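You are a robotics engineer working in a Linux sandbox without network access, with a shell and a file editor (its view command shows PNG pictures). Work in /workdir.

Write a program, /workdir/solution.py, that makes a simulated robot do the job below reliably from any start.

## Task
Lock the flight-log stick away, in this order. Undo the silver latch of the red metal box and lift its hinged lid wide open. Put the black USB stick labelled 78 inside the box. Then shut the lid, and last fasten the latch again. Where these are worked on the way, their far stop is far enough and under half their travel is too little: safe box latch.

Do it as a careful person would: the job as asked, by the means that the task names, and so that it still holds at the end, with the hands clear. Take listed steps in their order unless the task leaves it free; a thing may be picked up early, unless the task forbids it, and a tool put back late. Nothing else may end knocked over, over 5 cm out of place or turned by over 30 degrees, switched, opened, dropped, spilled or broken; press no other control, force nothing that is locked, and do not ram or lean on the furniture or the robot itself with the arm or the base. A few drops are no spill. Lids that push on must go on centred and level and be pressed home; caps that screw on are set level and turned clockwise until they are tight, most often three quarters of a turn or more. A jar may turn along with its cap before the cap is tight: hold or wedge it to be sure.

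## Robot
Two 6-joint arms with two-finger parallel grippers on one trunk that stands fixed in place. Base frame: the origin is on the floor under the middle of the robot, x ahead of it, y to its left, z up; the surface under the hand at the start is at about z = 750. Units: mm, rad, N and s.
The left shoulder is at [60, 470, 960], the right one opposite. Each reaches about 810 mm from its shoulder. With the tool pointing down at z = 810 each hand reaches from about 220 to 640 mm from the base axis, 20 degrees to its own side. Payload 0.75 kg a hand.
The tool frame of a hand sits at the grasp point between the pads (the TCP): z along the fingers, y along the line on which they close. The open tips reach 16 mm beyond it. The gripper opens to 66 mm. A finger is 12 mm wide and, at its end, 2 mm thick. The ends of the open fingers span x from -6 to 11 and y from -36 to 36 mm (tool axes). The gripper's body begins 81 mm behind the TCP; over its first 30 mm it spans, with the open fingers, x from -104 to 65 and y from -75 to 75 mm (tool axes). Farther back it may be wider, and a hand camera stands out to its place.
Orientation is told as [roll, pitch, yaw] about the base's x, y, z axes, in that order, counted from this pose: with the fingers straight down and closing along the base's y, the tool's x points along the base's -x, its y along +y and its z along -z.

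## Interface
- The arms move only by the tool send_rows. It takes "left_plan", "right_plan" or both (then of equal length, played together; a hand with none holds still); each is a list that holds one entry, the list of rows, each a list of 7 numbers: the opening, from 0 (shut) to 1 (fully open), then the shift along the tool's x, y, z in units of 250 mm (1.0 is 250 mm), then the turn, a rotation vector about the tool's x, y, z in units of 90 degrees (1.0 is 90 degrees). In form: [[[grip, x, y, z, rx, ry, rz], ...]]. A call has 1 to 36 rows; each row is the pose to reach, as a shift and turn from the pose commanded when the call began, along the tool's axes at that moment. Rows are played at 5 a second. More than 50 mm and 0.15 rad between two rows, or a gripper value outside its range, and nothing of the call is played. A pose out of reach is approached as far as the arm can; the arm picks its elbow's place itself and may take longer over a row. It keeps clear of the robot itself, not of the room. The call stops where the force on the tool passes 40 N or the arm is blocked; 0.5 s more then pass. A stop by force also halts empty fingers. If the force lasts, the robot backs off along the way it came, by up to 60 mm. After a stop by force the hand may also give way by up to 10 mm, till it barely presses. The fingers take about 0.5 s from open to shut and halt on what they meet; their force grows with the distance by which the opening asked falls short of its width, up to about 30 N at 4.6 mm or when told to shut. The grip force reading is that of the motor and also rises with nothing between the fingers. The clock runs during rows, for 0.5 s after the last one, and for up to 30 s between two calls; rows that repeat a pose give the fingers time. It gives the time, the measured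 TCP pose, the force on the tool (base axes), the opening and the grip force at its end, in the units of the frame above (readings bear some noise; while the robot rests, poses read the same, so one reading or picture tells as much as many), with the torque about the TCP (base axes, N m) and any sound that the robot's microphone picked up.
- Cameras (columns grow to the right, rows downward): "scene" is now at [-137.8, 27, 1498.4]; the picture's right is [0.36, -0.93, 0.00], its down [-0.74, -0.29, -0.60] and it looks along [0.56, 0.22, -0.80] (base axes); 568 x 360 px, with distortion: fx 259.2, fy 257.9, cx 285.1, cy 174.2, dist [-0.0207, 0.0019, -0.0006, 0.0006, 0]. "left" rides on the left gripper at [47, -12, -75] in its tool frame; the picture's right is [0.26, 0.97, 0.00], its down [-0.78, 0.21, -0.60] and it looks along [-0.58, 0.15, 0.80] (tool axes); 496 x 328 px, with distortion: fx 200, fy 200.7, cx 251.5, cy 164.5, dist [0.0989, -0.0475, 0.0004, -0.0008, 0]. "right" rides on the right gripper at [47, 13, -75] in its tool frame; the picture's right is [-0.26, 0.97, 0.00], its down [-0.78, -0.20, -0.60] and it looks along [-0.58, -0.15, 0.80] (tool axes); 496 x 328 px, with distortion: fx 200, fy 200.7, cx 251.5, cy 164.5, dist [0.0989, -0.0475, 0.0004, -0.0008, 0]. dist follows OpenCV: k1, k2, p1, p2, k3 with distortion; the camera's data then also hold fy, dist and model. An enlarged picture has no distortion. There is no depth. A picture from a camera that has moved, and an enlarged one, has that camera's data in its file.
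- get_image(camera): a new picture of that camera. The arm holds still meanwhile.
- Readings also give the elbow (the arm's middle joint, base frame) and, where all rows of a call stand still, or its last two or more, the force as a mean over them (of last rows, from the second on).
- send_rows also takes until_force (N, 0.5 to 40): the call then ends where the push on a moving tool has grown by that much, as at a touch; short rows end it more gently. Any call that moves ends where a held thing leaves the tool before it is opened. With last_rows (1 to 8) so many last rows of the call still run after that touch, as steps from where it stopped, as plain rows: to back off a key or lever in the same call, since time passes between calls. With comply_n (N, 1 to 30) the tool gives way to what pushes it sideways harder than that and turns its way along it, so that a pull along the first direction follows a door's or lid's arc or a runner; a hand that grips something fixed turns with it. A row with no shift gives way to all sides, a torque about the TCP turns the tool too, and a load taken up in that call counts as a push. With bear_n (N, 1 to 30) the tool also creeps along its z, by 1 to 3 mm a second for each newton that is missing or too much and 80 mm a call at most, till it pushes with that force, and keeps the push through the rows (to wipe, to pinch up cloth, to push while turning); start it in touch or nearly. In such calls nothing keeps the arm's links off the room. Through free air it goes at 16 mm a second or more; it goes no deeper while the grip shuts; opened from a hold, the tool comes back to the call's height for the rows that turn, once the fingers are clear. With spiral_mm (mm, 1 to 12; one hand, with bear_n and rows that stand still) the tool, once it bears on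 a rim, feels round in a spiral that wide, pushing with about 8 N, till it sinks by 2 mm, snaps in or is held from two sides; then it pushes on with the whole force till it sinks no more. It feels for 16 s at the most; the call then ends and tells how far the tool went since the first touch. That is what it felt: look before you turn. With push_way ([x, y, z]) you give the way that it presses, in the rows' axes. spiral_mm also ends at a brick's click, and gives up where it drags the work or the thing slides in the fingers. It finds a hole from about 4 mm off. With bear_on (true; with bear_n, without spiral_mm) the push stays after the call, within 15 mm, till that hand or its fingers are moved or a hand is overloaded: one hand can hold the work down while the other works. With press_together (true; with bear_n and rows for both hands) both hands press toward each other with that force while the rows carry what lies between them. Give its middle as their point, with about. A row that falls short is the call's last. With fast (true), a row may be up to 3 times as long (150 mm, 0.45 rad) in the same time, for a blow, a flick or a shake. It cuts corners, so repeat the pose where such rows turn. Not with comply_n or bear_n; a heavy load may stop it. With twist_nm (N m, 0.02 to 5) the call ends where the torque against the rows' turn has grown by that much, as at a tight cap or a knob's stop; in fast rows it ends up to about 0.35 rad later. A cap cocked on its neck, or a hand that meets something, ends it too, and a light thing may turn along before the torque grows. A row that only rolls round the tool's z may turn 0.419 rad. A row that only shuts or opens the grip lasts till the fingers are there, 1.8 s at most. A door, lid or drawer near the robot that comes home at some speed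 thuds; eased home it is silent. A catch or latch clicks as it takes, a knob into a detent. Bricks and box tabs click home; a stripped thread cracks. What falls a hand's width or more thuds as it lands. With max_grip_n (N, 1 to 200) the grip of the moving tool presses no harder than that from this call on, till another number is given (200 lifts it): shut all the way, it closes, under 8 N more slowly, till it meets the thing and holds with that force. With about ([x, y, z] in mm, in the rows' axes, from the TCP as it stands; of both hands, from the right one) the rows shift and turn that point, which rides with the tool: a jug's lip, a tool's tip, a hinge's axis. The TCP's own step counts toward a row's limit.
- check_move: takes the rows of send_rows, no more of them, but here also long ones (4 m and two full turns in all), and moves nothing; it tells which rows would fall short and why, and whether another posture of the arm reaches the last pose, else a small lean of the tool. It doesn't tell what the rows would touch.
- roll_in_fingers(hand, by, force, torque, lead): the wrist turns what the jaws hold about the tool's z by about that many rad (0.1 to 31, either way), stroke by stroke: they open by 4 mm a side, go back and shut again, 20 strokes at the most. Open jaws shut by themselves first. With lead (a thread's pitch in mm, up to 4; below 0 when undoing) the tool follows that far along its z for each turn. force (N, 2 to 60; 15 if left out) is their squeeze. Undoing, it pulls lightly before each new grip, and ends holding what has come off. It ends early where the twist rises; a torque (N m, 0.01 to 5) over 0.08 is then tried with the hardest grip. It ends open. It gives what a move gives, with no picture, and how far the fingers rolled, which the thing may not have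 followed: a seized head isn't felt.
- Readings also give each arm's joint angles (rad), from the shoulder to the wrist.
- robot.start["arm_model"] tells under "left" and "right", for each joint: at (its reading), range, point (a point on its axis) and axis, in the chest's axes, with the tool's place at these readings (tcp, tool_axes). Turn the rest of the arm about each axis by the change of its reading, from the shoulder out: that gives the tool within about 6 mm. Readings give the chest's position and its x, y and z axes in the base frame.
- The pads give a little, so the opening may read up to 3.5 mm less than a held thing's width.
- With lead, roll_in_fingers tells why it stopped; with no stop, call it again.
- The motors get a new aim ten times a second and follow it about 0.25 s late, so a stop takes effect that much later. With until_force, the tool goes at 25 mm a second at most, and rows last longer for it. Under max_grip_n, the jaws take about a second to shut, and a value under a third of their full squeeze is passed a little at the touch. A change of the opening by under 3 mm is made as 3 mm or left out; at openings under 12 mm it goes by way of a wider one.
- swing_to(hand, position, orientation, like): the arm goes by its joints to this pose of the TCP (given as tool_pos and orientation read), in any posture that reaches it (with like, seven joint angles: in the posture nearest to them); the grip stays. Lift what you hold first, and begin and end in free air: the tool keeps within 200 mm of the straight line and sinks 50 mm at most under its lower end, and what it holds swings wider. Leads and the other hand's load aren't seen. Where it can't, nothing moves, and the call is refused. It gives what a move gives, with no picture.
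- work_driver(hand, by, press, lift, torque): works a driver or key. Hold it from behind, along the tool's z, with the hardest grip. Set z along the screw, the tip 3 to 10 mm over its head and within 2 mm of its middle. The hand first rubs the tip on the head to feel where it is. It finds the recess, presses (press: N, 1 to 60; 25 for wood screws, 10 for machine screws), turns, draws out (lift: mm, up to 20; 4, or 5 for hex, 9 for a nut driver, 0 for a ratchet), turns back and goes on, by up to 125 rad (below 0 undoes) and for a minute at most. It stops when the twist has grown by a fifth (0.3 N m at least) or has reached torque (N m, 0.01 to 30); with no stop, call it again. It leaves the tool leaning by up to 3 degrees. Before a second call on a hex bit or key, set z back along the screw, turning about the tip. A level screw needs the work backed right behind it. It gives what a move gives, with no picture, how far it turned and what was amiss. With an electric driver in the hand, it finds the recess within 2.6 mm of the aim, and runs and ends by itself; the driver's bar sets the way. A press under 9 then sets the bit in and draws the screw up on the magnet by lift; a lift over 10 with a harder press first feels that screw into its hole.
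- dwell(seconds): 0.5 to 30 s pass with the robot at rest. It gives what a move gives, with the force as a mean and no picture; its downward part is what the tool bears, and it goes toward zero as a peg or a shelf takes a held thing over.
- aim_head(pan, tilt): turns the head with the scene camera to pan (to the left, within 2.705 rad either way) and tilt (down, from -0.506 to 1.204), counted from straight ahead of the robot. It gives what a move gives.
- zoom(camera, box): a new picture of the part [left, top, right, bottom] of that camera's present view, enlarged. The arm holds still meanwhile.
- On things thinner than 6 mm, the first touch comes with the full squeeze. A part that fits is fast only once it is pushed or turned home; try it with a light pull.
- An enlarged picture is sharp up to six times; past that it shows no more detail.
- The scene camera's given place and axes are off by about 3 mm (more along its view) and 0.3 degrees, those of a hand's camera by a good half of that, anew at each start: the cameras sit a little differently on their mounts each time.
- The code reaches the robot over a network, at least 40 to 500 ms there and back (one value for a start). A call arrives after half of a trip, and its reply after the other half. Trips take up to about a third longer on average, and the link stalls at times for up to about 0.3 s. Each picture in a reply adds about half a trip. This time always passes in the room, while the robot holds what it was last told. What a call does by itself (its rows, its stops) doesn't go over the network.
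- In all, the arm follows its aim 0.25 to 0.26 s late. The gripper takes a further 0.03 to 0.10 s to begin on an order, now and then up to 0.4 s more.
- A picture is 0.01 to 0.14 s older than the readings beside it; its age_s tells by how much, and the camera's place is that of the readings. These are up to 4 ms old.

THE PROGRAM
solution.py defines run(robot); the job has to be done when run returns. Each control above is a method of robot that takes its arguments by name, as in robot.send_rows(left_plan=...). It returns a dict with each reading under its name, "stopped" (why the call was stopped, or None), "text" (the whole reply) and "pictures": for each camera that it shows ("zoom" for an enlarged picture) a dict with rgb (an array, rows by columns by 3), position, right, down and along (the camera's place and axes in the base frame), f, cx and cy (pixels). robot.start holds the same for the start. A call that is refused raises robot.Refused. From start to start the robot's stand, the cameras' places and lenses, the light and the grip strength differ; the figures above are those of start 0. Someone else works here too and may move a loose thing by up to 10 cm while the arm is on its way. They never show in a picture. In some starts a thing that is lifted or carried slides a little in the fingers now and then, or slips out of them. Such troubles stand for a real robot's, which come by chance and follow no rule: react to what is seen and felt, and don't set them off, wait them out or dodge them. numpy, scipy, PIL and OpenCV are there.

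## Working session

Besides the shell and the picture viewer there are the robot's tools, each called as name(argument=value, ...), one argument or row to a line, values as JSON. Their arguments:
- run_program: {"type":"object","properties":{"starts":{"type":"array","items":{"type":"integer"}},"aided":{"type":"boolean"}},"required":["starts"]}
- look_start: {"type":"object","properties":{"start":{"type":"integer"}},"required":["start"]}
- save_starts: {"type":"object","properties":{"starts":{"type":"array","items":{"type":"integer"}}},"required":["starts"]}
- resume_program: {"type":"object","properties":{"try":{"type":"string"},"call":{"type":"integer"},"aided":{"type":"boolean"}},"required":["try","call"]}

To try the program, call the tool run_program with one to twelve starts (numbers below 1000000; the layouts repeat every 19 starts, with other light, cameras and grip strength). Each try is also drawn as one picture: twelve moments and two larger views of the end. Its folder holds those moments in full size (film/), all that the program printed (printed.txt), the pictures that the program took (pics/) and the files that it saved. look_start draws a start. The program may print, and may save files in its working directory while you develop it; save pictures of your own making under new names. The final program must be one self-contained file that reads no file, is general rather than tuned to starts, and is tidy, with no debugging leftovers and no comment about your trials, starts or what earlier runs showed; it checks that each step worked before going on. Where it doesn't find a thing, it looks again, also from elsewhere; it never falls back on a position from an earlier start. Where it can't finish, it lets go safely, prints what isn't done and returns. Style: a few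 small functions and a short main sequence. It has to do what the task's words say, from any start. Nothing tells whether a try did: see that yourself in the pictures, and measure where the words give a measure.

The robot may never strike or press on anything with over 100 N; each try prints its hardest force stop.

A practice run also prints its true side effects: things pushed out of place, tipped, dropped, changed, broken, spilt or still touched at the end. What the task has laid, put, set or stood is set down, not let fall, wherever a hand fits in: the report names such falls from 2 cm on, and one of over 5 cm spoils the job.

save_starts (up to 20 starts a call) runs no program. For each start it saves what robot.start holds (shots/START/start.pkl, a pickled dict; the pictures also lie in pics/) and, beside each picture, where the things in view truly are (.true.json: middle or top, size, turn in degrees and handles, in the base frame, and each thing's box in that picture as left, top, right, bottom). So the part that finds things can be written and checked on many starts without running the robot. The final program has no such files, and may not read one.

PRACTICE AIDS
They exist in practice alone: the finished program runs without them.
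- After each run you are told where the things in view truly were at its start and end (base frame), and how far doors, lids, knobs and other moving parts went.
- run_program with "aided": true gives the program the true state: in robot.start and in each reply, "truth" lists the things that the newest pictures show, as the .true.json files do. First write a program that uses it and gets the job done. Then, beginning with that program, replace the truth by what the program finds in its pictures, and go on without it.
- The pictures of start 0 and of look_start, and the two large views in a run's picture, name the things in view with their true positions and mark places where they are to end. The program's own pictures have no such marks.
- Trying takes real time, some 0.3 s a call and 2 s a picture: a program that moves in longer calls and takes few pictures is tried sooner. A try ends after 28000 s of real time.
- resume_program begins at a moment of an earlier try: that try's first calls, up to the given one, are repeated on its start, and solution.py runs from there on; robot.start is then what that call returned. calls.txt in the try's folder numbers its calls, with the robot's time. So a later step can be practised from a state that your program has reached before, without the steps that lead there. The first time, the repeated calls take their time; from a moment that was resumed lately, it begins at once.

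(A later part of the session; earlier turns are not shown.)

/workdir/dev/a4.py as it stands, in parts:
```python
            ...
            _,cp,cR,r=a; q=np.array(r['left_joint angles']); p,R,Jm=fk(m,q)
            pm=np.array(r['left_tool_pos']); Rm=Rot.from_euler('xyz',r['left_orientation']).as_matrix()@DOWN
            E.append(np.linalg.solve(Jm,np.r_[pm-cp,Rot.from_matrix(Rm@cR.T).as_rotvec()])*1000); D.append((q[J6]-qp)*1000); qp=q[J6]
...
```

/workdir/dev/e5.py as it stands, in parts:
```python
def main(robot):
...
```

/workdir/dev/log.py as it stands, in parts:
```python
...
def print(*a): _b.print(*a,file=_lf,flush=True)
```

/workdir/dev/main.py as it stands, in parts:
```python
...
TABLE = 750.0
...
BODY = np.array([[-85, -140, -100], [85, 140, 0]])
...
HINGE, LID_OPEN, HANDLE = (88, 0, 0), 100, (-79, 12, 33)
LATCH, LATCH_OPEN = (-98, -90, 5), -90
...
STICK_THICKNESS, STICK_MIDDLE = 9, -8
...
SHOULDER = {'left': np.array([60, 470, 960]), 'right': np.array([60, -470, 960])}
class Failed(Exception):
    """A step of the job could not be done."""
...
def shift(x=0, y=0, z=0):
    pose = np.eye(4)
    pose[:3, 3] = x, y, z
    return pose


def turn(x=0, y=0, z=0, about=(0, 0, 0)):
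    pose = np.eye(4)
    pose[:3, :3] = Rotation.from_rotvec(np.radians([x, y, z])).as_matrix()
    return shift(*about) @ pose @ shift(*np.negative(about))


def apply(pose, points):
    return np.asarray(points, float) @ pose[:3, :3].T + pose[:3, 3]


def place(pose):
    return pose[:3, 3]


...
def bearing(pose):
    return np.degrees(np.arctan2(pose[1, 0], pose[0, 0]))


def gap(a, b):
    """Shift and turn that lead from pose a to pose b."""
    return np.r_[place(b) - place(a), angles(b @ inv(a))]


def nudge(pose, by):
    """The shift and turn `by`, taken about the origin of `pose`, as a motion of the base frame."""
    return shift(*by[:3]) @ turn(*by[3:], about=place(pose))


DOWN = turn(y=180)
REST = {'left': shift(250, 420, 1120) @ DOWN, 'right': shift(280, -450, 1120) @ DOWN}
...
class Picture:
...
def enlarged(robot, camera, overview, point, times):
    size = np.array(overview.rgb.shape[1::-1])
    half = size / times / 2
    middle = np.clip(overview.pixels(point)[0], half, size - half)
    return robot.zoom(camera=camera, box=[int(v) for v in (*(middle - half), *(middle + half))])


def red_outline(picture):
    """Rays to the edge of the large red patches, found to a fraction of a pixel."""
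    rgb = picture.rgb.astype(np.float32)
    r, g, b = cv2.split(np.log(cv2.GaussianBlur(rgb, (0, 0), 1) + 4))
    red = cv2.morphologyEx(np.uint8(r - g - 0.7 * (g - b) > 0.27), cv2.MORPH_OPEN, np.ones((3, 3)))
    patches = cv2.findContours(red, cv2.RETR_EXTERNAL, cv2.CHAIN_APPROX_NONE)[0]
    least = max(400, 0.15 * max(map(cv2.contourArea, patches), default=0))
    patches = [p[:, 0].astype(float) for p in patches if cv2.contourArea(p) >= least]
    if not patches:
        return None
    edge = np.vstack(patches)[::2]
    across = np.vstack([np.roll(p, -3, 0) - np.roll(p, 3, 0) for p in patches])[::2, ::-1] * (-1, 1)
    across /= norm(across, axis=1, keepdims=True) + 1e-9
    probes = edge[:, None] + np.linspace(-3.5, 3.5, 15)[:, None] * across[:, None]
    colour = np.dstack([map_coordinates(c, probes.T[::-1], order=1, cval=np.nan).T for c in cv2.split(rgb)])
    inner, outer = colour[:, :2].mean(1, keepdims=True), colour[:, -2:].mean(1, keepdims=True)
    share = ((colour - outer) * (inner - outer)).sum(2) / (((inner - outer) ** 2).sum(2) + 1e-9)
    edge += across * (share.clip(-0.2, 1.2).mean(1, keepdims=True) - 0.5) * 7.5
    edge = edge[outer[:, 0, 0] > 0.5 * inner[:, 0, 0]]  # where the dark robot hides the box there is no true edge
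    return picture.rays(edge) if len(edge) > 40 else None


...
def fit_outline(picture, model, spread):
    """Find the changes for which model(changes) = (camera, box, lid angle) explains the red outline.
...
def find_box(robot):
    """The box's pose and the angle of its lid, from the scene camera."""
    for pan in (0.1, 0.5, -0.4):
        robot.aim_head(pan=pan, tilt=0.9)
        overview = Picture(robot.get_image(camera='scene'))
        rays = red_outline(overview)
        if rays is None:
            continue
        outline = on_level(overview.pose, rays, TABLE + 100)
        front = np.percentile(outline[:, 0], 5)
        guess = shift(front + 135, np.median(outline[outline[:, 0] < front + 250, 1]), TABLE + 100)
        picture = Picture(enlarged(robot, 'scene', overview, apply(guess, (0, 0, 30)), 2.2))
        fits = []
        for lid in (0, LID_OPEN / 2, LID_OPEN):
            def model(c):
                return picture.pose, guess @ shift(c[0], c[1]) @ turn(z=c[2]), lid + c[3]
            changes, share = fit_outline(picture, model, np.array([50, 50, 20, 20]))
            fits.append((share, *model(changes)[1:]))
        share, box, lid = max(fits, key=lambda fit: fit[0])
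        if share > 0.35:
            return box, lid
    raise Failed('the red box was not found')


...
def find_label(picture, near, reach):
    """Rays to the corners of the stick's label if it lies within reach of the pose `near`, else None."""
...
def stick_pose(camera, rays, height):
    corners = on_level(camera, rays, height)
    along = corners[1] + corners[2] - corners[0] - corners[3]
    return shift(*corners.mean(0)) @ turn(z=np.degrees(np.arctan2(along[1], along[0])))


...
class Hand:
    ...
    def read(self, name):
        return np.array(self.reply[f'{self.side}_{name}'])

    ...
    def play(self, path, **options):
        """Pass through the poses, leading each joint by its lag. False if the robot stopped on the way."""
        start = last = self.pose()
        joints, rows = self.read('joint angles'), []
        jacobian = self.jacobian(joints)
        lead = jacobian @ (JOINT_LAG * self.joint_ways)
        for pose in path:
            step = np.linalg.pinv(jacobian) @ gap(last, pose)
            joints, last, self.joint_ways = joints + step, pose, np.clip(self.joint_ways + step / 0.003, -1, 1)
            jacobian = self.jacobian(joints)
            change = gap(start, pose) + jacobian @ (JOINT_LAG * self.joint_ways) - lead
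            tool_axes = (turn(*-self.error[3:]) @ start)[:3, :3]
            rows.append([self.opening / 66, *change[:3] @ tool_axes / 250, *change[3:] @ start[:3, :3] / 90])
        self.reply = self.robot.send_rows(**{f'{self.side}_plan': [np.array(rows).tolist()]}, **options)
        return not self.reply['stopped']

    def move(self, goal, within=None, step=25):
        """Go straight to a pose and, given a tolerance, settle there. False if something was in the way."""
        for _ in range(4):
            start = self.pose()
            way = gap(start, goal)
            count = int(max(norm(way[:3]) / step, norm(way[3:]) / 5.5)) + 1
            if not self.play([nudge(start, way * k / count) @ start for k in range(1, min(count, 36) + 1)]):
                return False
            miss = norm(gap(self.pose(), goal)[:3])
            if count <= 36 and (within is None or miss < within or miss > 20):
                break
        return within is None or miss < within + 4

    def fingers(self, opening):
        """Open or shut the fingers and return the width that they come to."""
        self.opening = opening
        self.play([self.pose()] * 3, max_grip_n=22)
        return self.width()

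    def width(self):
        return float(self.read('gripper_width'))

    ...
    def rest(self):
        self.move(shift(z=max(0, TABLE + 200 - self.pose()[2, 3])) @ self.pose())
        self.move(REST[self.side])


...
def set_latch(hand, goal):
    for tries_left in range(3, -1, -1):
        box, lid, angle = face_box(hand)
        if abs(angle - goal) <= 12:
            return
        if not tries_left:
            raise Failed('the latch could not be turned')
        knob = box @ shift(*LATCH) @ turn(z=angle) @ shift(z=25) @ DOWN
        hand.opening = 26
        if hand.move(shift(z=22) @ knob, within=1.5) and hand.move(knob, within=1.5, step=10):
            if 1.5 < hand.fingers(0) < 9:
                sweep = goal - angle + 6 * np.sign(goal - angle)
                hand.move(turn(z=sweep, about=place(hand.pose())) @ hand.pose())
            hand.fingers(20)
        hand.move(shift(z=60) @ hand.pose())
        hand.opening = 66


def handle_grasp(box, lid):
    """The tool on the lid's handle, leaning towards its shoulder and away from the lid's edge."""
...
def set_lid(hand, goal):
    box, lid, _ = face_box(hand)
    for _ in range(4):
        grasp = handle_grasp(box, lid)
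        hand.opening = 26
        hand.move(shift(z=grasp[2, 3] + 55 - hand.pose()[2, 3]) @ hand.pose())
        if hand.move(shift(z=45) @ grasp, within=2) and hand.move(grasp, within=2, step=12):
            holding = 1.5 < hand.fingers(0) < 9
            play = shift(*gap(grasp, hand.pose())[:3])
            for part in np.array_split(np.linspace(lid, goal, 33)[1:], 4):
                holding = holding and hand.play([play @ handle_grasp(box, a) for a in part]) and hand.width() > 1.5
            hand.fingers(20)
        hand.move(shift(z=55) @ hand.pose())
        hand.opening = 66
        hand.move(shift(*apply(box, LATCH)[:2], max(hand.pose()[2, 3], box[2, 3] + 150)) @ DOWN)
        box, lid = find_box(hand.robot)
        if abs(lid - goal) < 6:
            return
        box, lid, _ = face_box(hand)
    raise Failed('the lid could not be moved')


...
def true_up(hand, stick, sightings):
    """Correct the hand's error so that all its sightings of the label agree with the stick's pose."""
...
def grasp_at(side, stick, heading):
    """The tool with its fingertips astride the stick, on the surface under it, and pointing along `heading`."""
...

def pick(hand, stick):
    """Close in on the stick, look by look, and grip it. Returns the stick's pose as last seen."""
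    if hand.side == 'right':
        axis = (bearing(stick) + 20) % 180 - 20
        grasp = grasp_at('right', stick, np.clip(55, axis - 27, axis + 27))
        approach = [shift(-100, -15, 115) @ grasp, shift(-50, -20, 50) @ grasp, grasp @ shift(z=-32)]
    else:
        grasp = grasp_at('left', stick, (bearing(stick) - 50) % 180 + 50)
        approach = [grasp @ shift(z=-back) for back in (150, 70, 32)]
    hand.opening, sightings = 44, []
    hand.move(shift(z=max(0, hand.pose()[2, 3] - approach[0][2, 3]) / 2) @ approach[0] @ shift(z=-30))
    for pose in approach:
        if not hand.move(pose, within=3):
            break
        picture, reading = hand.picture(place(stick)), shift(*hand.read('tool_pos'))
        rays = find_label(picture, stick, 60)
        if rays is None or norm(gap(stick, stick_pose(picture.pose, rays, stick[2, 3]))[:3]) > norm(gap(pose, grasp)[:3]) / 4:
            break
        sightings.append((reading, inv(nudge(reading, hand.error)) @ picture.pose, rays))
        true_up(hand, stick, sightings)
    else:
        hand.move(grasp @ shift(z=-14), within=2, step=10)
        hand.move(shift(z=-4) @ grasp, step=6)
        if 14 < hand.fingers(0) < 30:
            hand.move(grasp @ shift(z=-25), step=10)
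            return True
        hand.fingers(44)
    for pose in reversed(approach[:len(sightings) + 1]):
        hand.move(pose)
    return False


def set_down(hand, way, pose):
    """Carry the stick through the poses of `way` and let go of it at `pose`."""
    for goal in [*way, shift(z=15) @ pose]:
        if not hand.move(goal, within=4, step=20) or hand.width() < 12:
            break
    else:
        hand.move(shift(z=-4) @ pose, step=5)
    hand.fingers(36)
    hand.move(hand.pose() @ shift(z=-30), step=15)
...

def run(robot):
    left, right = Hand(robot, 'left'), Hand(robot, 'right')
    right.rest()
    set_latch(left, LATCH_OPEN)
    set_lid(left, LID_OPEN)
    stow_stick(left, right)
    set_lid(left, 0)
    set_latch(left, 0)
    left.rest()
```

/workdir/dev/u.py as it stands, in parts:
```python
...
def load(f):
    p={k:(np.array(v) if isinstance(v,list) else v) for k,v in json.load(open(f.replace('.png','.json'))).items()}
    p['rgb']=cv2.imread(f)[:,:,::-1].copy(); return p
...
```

View /tmp/m.png

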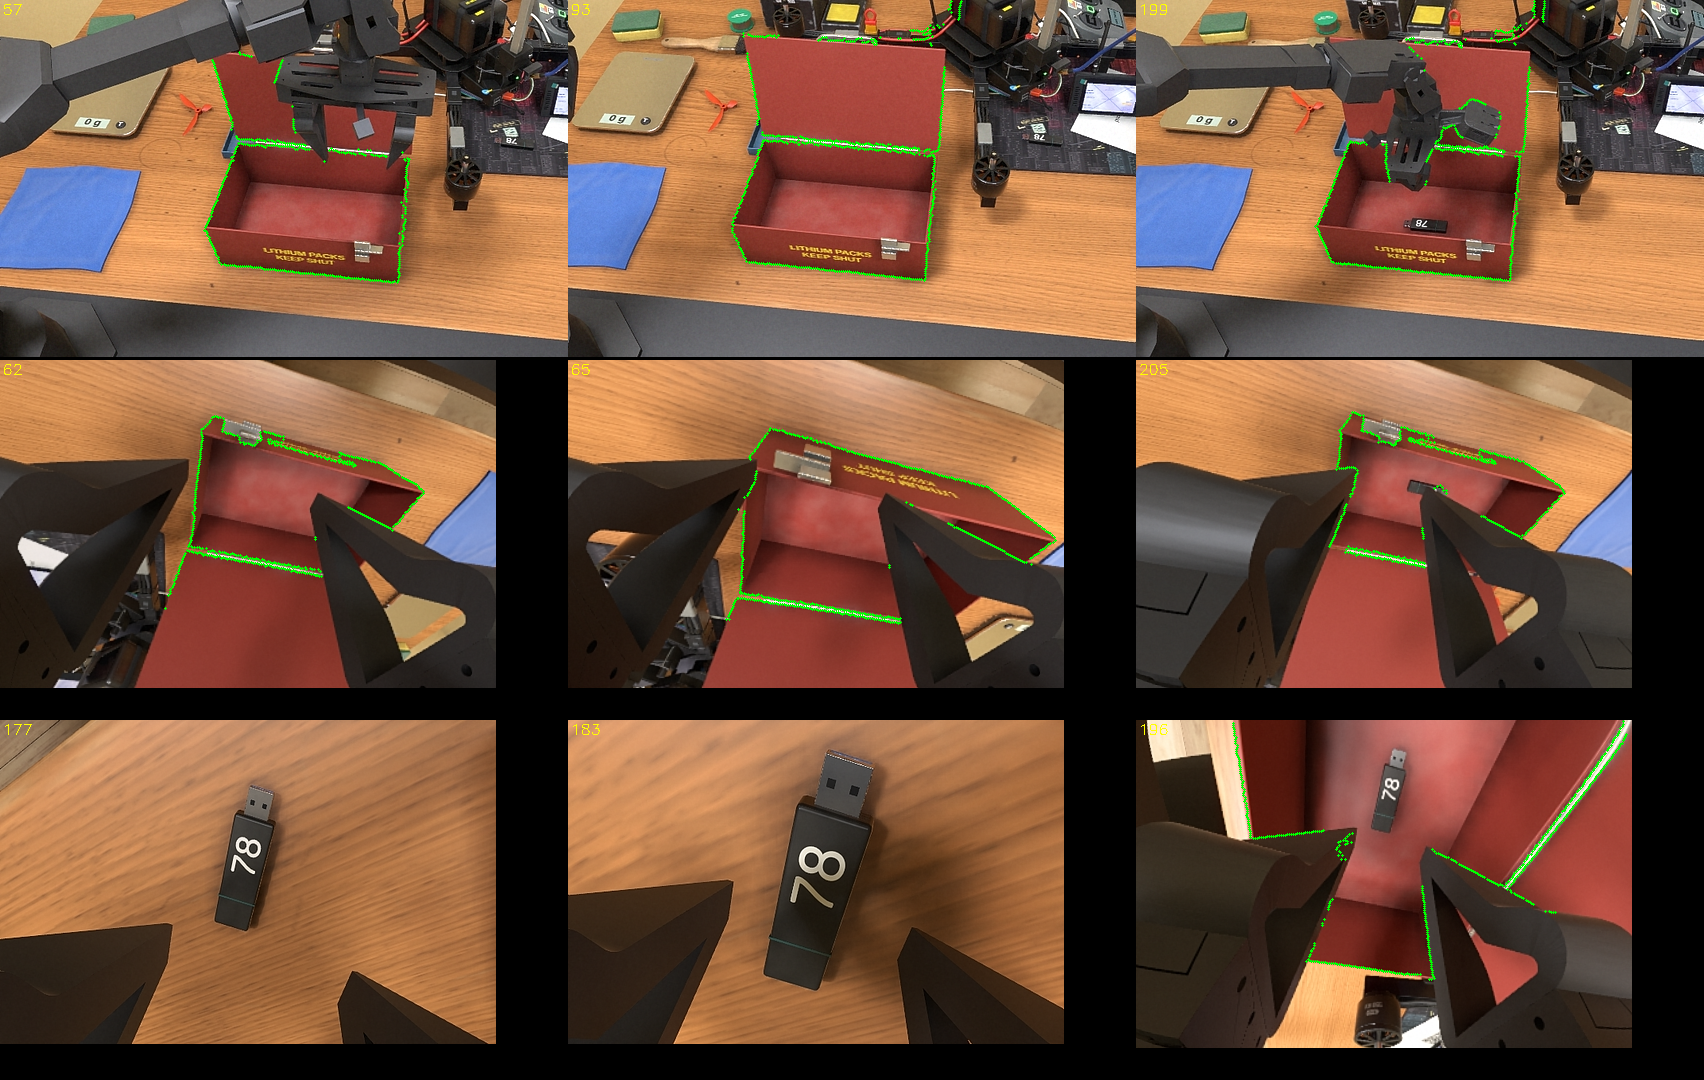

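```bash
cd /workdir && python3 - <<'E'
s=open('dev/main.py').read()
def rep(a,b):
    global s
    assert s.count(a)==1,(s.count(a),a)
    s=s.replace(a,b)
rep("""    patches = cv2.findContours(red,""","""    red = cv2.morphologyEx(red, cv2.MORPH_CLOSE, np.ones((9, 9)))
    patches = cv2.findContours(red,""")
rep("""        for lid in (0, LID_OPEN / 2, LID_OPEN):
            def model(c):
                return picture.pose, guess @ shift(c[0], c[1]) @ turn(z=c[2]), lid + c[3]
            changes, share = fit_outline(picture, model, np.array([50, 50, 20, 20]))""",
"""        for lid in (0, LID_OPEN):
            def model(c):
                return picture.pose, guess @ shift(c[0], c[1]) @ turn(z=c[2]), lid
            changes, share = fit_outline(picture, model, np.array([50, 50, 20]))""")
rep("""        self.move(shift(z=max(0, TABLE + 200 - self.pose()[2, 3])) @ self.pose())
        self.move(REST[self.side])
""","""        if self.pose()[2, 3] < TABLE + 170:
            self.move(shift(z=TABLE + 190 - self.pose()[2, 3]) @ self.pose())
        if norm(gap(self.pose(), REST[self.side])) > 25:
            self.move(REST[self.side])
""")
rep("""    for _ in range(4):
        box, lid = find_box(hand.robot)
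        for height""","""    hand.opening = 66
    for _ in range(4):
        box, lid = find_box(hand.robot)
        for height""")
rep("""        hand.move(shift(z=60) @ hand.pose())
        hand.opening = 66
""","""        hand.move(shift(z=60) @ hand.pose())
""")
rep("""        hand.move(shift(z=55) @ hand.pose())
        hand.opening = 66
        hand.move(shift(*apply(box, LATCH)[:2], max(hand.pose()[2, 3], box[2, 3] + 150)) @ DOWN)
        box, lid = find_box(hand.robot)
        if abs(lid - goal) < 6:
            return
""","""        hand.move(shift(z=55) @ hand.pose())
        hand.move(shift(*apply(box, LATCH)[:2], max(hand.pose()[2, 3], box[2, 3] + 150)) @ DOWN)
        hand.rest()
        if find_box(hand.robot)[1] == goal:
            return
""")
i=s.index("def pick(hand, stick):"); j=s.index("def run(robot):")
s=s[:i]+'''def pick(hand, stick):
    """Close in on the stick, look by look, and grip it. False if it has moved or was missed."""
    if hand.side == 'right':
        axis = (bearing(stick) + 20) % 180 - 20
        grasp = grasp_at('right', stick, np.clip(55, axis - 27, axis + 27))
        way = [shift(*back) @ grasp for back in ((-220, -60, 120), (-100, -12, 90), (-50, -20, 50))]
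    else:
        grasp = grasp_at('left', stick, (bearing(stick) - 50) % 180 + 50)
        way = [grasp @ shift(z=-back) for back in (170, 140, 70)]
    way.append(grasp @ shift(z=-32))
    hand.opening, sightings = 44, []
    hand.move(way[0])
    for pose in way[1:]:
        if not hand.move(pose, within=3):
            break
        picture, reading = hand.picture(place(stick)), shift(*hand.read('tool_pos'))
        rays = find_label(picture, stick, 60)
        if rays is None or norm(gap(stick, stick_pose(picture.pose, rays, stick[2, 3]))[:3]) > norm(gap(pose, grasp)[:3]) / 4:
            break
        sightings.append((reading, inv(nudge(reading, hand.error)) @ picture.pose, rays))
        true_up(hand, stick, sightings)
    else:
        hand.move(grasp @ shift(z=-16), within=2, step=10)
        hand.move(shift(z=-2) @ grasp, step=6)
        if 14 < hand.fingers(0) < 30:
            hand.move(shift(z=8) @ grasp @ shift(z=-20), within=5, step=10)
            return True
        hand.fingers(44)
    for pose in reversed(way[:len(sightings) + 1]):
        hand.move(pose)
    return False


def set_down(hand, way, pose):
    """Carry the stick through the poses of `way` and let go of it at `pose`."""
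    for goal in [*way, shift(z=15) @ pose]:
        if not hand.move(goal, within=4, step=20) or hand.width() < 12:
            break
    else:
        hand.move(shift(z=-2) @ pose, step=5)
    hand.fingers(36)
    hand.move(shift(z=8) @ hand.pose() @ shift(z=-30), step=15)


def find_stick(left, right, last):
    """The stick's pose: looked for where it was last, then all over the table, by one camera after the other."""
    spots = [shift(x, y, TABLE + 2 + STICK_THICKNESS) for x in (560, 300) for y in (-100, 280, -480)]
    for hand, stand in ((None, None), (right, (300, -200, 930)), (left, (230, 100, 1000))):
        left.rest()
        right.rest()
        if hand:
            hand.opening = 66
            hand.move(shift(*stand) @ DOWN)
        overview = None if hand else Picture(left.robot.get_image(camera='scene'))
        for spot in spots if last is None else [last, *spots]:
            if hand:
                picture = hand.picture(place(spot))
            else:
                picture = Picture(enlarged(left.robot, 'scene', overview, place(spot), 4.5))
            rays = find_label(picture, spot, 260)
            if rays is not None:
                return stick_pose(picture.pose, rays, spot[2, 3])
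    raise Failed('the stick was not found')


def stow_stick(left, right):
    """The right hand fetches the stick and lays it beside the box; the left, which reaches the floor, puts it in."""
    stick = None
    for _ in range(10):
        stick = find_stick(left, right, stick)
        box, _ = find_box(left.robot)
        if (abs(apply(inv(box), place(stick))[:2]) < BODY[1, :2]).all():
            return
        if norm(place(stick)[:2] - SHOULDER['left'][:2]) < 655:
            right.rest()
            if pick(left, stick):
                stick = box @ shift(-6, 0, -97 + STICK_THICKNESS) @ turn(z=90)
                floor = box @ shift(-6, 0, -97) @ turn(z=-90) @ DOWN @ shift(z=-16)
                set_down(left, [left.pose() @ shift(z=-105), shift(z=130) @ floor], floor)
        else:
            left.rest()
            if pick(right, stick):
                stick = box @ shift(-80, -285, -100 + STICK_THICKNESS) @ turn(z=140)
                beside = grasp_at('right', stick, 140)
                set_down(right, [shift(-70, -35, 0) @ right.pose(), shift(55, -55, 25) @ beside], beside)
    raise Failed('the stick could not be put into the box')


'''+s[j:]
open('dev/main.py','w').write(s)
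E
cat > dev/t2.py <<'E'
import sys,pickle; sys.path.insert(0,'dev')
from main import *
np.set_printoptions(suppress=True,linewidth=220,precision=1)
log=pickle.load(open('runs/009_start0/log.pkl','rb'))
class Fake:
    def __init__(s,a,b): s.a,s.b=a,b
    def aim_head(s,**k): pass
    def get_image(s,**k): return s.a
    def zoom(s,**k): return s.b
import main
f=main.fit_outline
def g(*a):
    r=f(*a); print('%.2f'%r[1],end=' '); return r
main.fit_outline=g
for i,(n,k,r) in enumerate(log):
    if n=='send_rows': tcp=shift(*r['left_tool_pos'])
    if n=='aim_head':
        box,lid=find_box(Fake(log[i+1][2],log[i+2][2])); print(i,place(box),bearing(box).round(1),lid)
    if n=='get_image' and k['camera']=='left' and abs(tcp[1,3]-80)<12 and log[i+1][0]!='zoom':
        e=np.array([4,-3,0,-1.6,-.4,2.1]); p=Picture(r,nudge(tcp,e)); c,s=g(p,lambda c:(nudge(tcp,c)@p.pose,box,lid),np.repeat([10,6],3)); print('   hand',i,tcp[2,3],e+c)
E
python3 dev/t2.py
```

```text
0.81 0.72 3 [377.8 169.3 850. ] -0.2 0
0.68    hand 7 1002.8 [ 5.4 -2.8  3.4 -1.8  0.3  1.9]
0.75    hand 9 921.3 [ 4.5 -4.3  0.5 -1.7 -0.5  2.1]
0.76 0.68 22 [377.6 170.  850. ] -0.4 0
0.69    hand 26 1004.6 [ 5.1 -2.8  2.9 -1.8  0.1  1.9]
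0.74    hand 29 919.3 [ 4.6 -4.3  0.4 -1.6 -0.4  2.2]
0.67 0.60 32 [377.5 170.1 850. ] -0.4 0
0.69    hand 37 1006.2 [ 5.8 -2.8  3.5 -1.8  0.4  1.9]
0.74    hand 41 921.8 [ 4.1 -4.1  0.4 -1.8 -0.6  2.1]
0.45 0.45 55 [379.  169.9 850. ] 0.1 100
0.44 0.43 58 [380.1 169.8 850. ] -1.0 0
0.43    hand 62 1003.4 [ 11.1 -33.4 -23.3   7.7   0.8   2.8]
0.58    hand 65 915.7 [ 13.8 -17.6  -4.    3.    2.2   3.5]
0.44 0.62 82 [379.9 169.5 850. ] -0.9 100
0.34 0.59 91 [380.2 169.1 850. ] -0.8 100
0.34 0.58 105 [380.3 169.1 850. ] -0.8 100
0.33 0.57 119 [380.2 169.2 850. ] -0.8 100
0.32 0.56 133 [380.4 168.9 850. ] -0.8 100
0.34 0.58 169 [380.2 169.1 850. ] -0.8 100
0.27 0.44 197 [379.4 168.9 850. ] -0.7 100
0.27 0.42 200 [379.4 169.  850. ] -0.7 100
0.47    hand 205 1001.3 [ 4.2 -8.1  4.2 -1.1  0.   2.1]
0.80 0.73 214 [381.6 169.  850. ] -0.2 0
0.80 0.73 217 [381.6 169.  850. ] -0.2 0
0.79    hand 222 1003.6 [ 4.8 -2.7  3.1 -1.8  0.2  1.7]
0.72    hand 224 923.2 [ 3.6 -3.7  0.1 -1.8 -0.6  1.9]
0.72 0.64 237 [382.5 169.4 850. ] -0.0 0
0.67    hand 241 1005.3 [ 5.2 -2.5  3.3 -1.9  0.1  1.9]
0.74    hand 245 921.5 [ 4.1 -3.7 -0.1 -1.8 -0.7  2.1]
```

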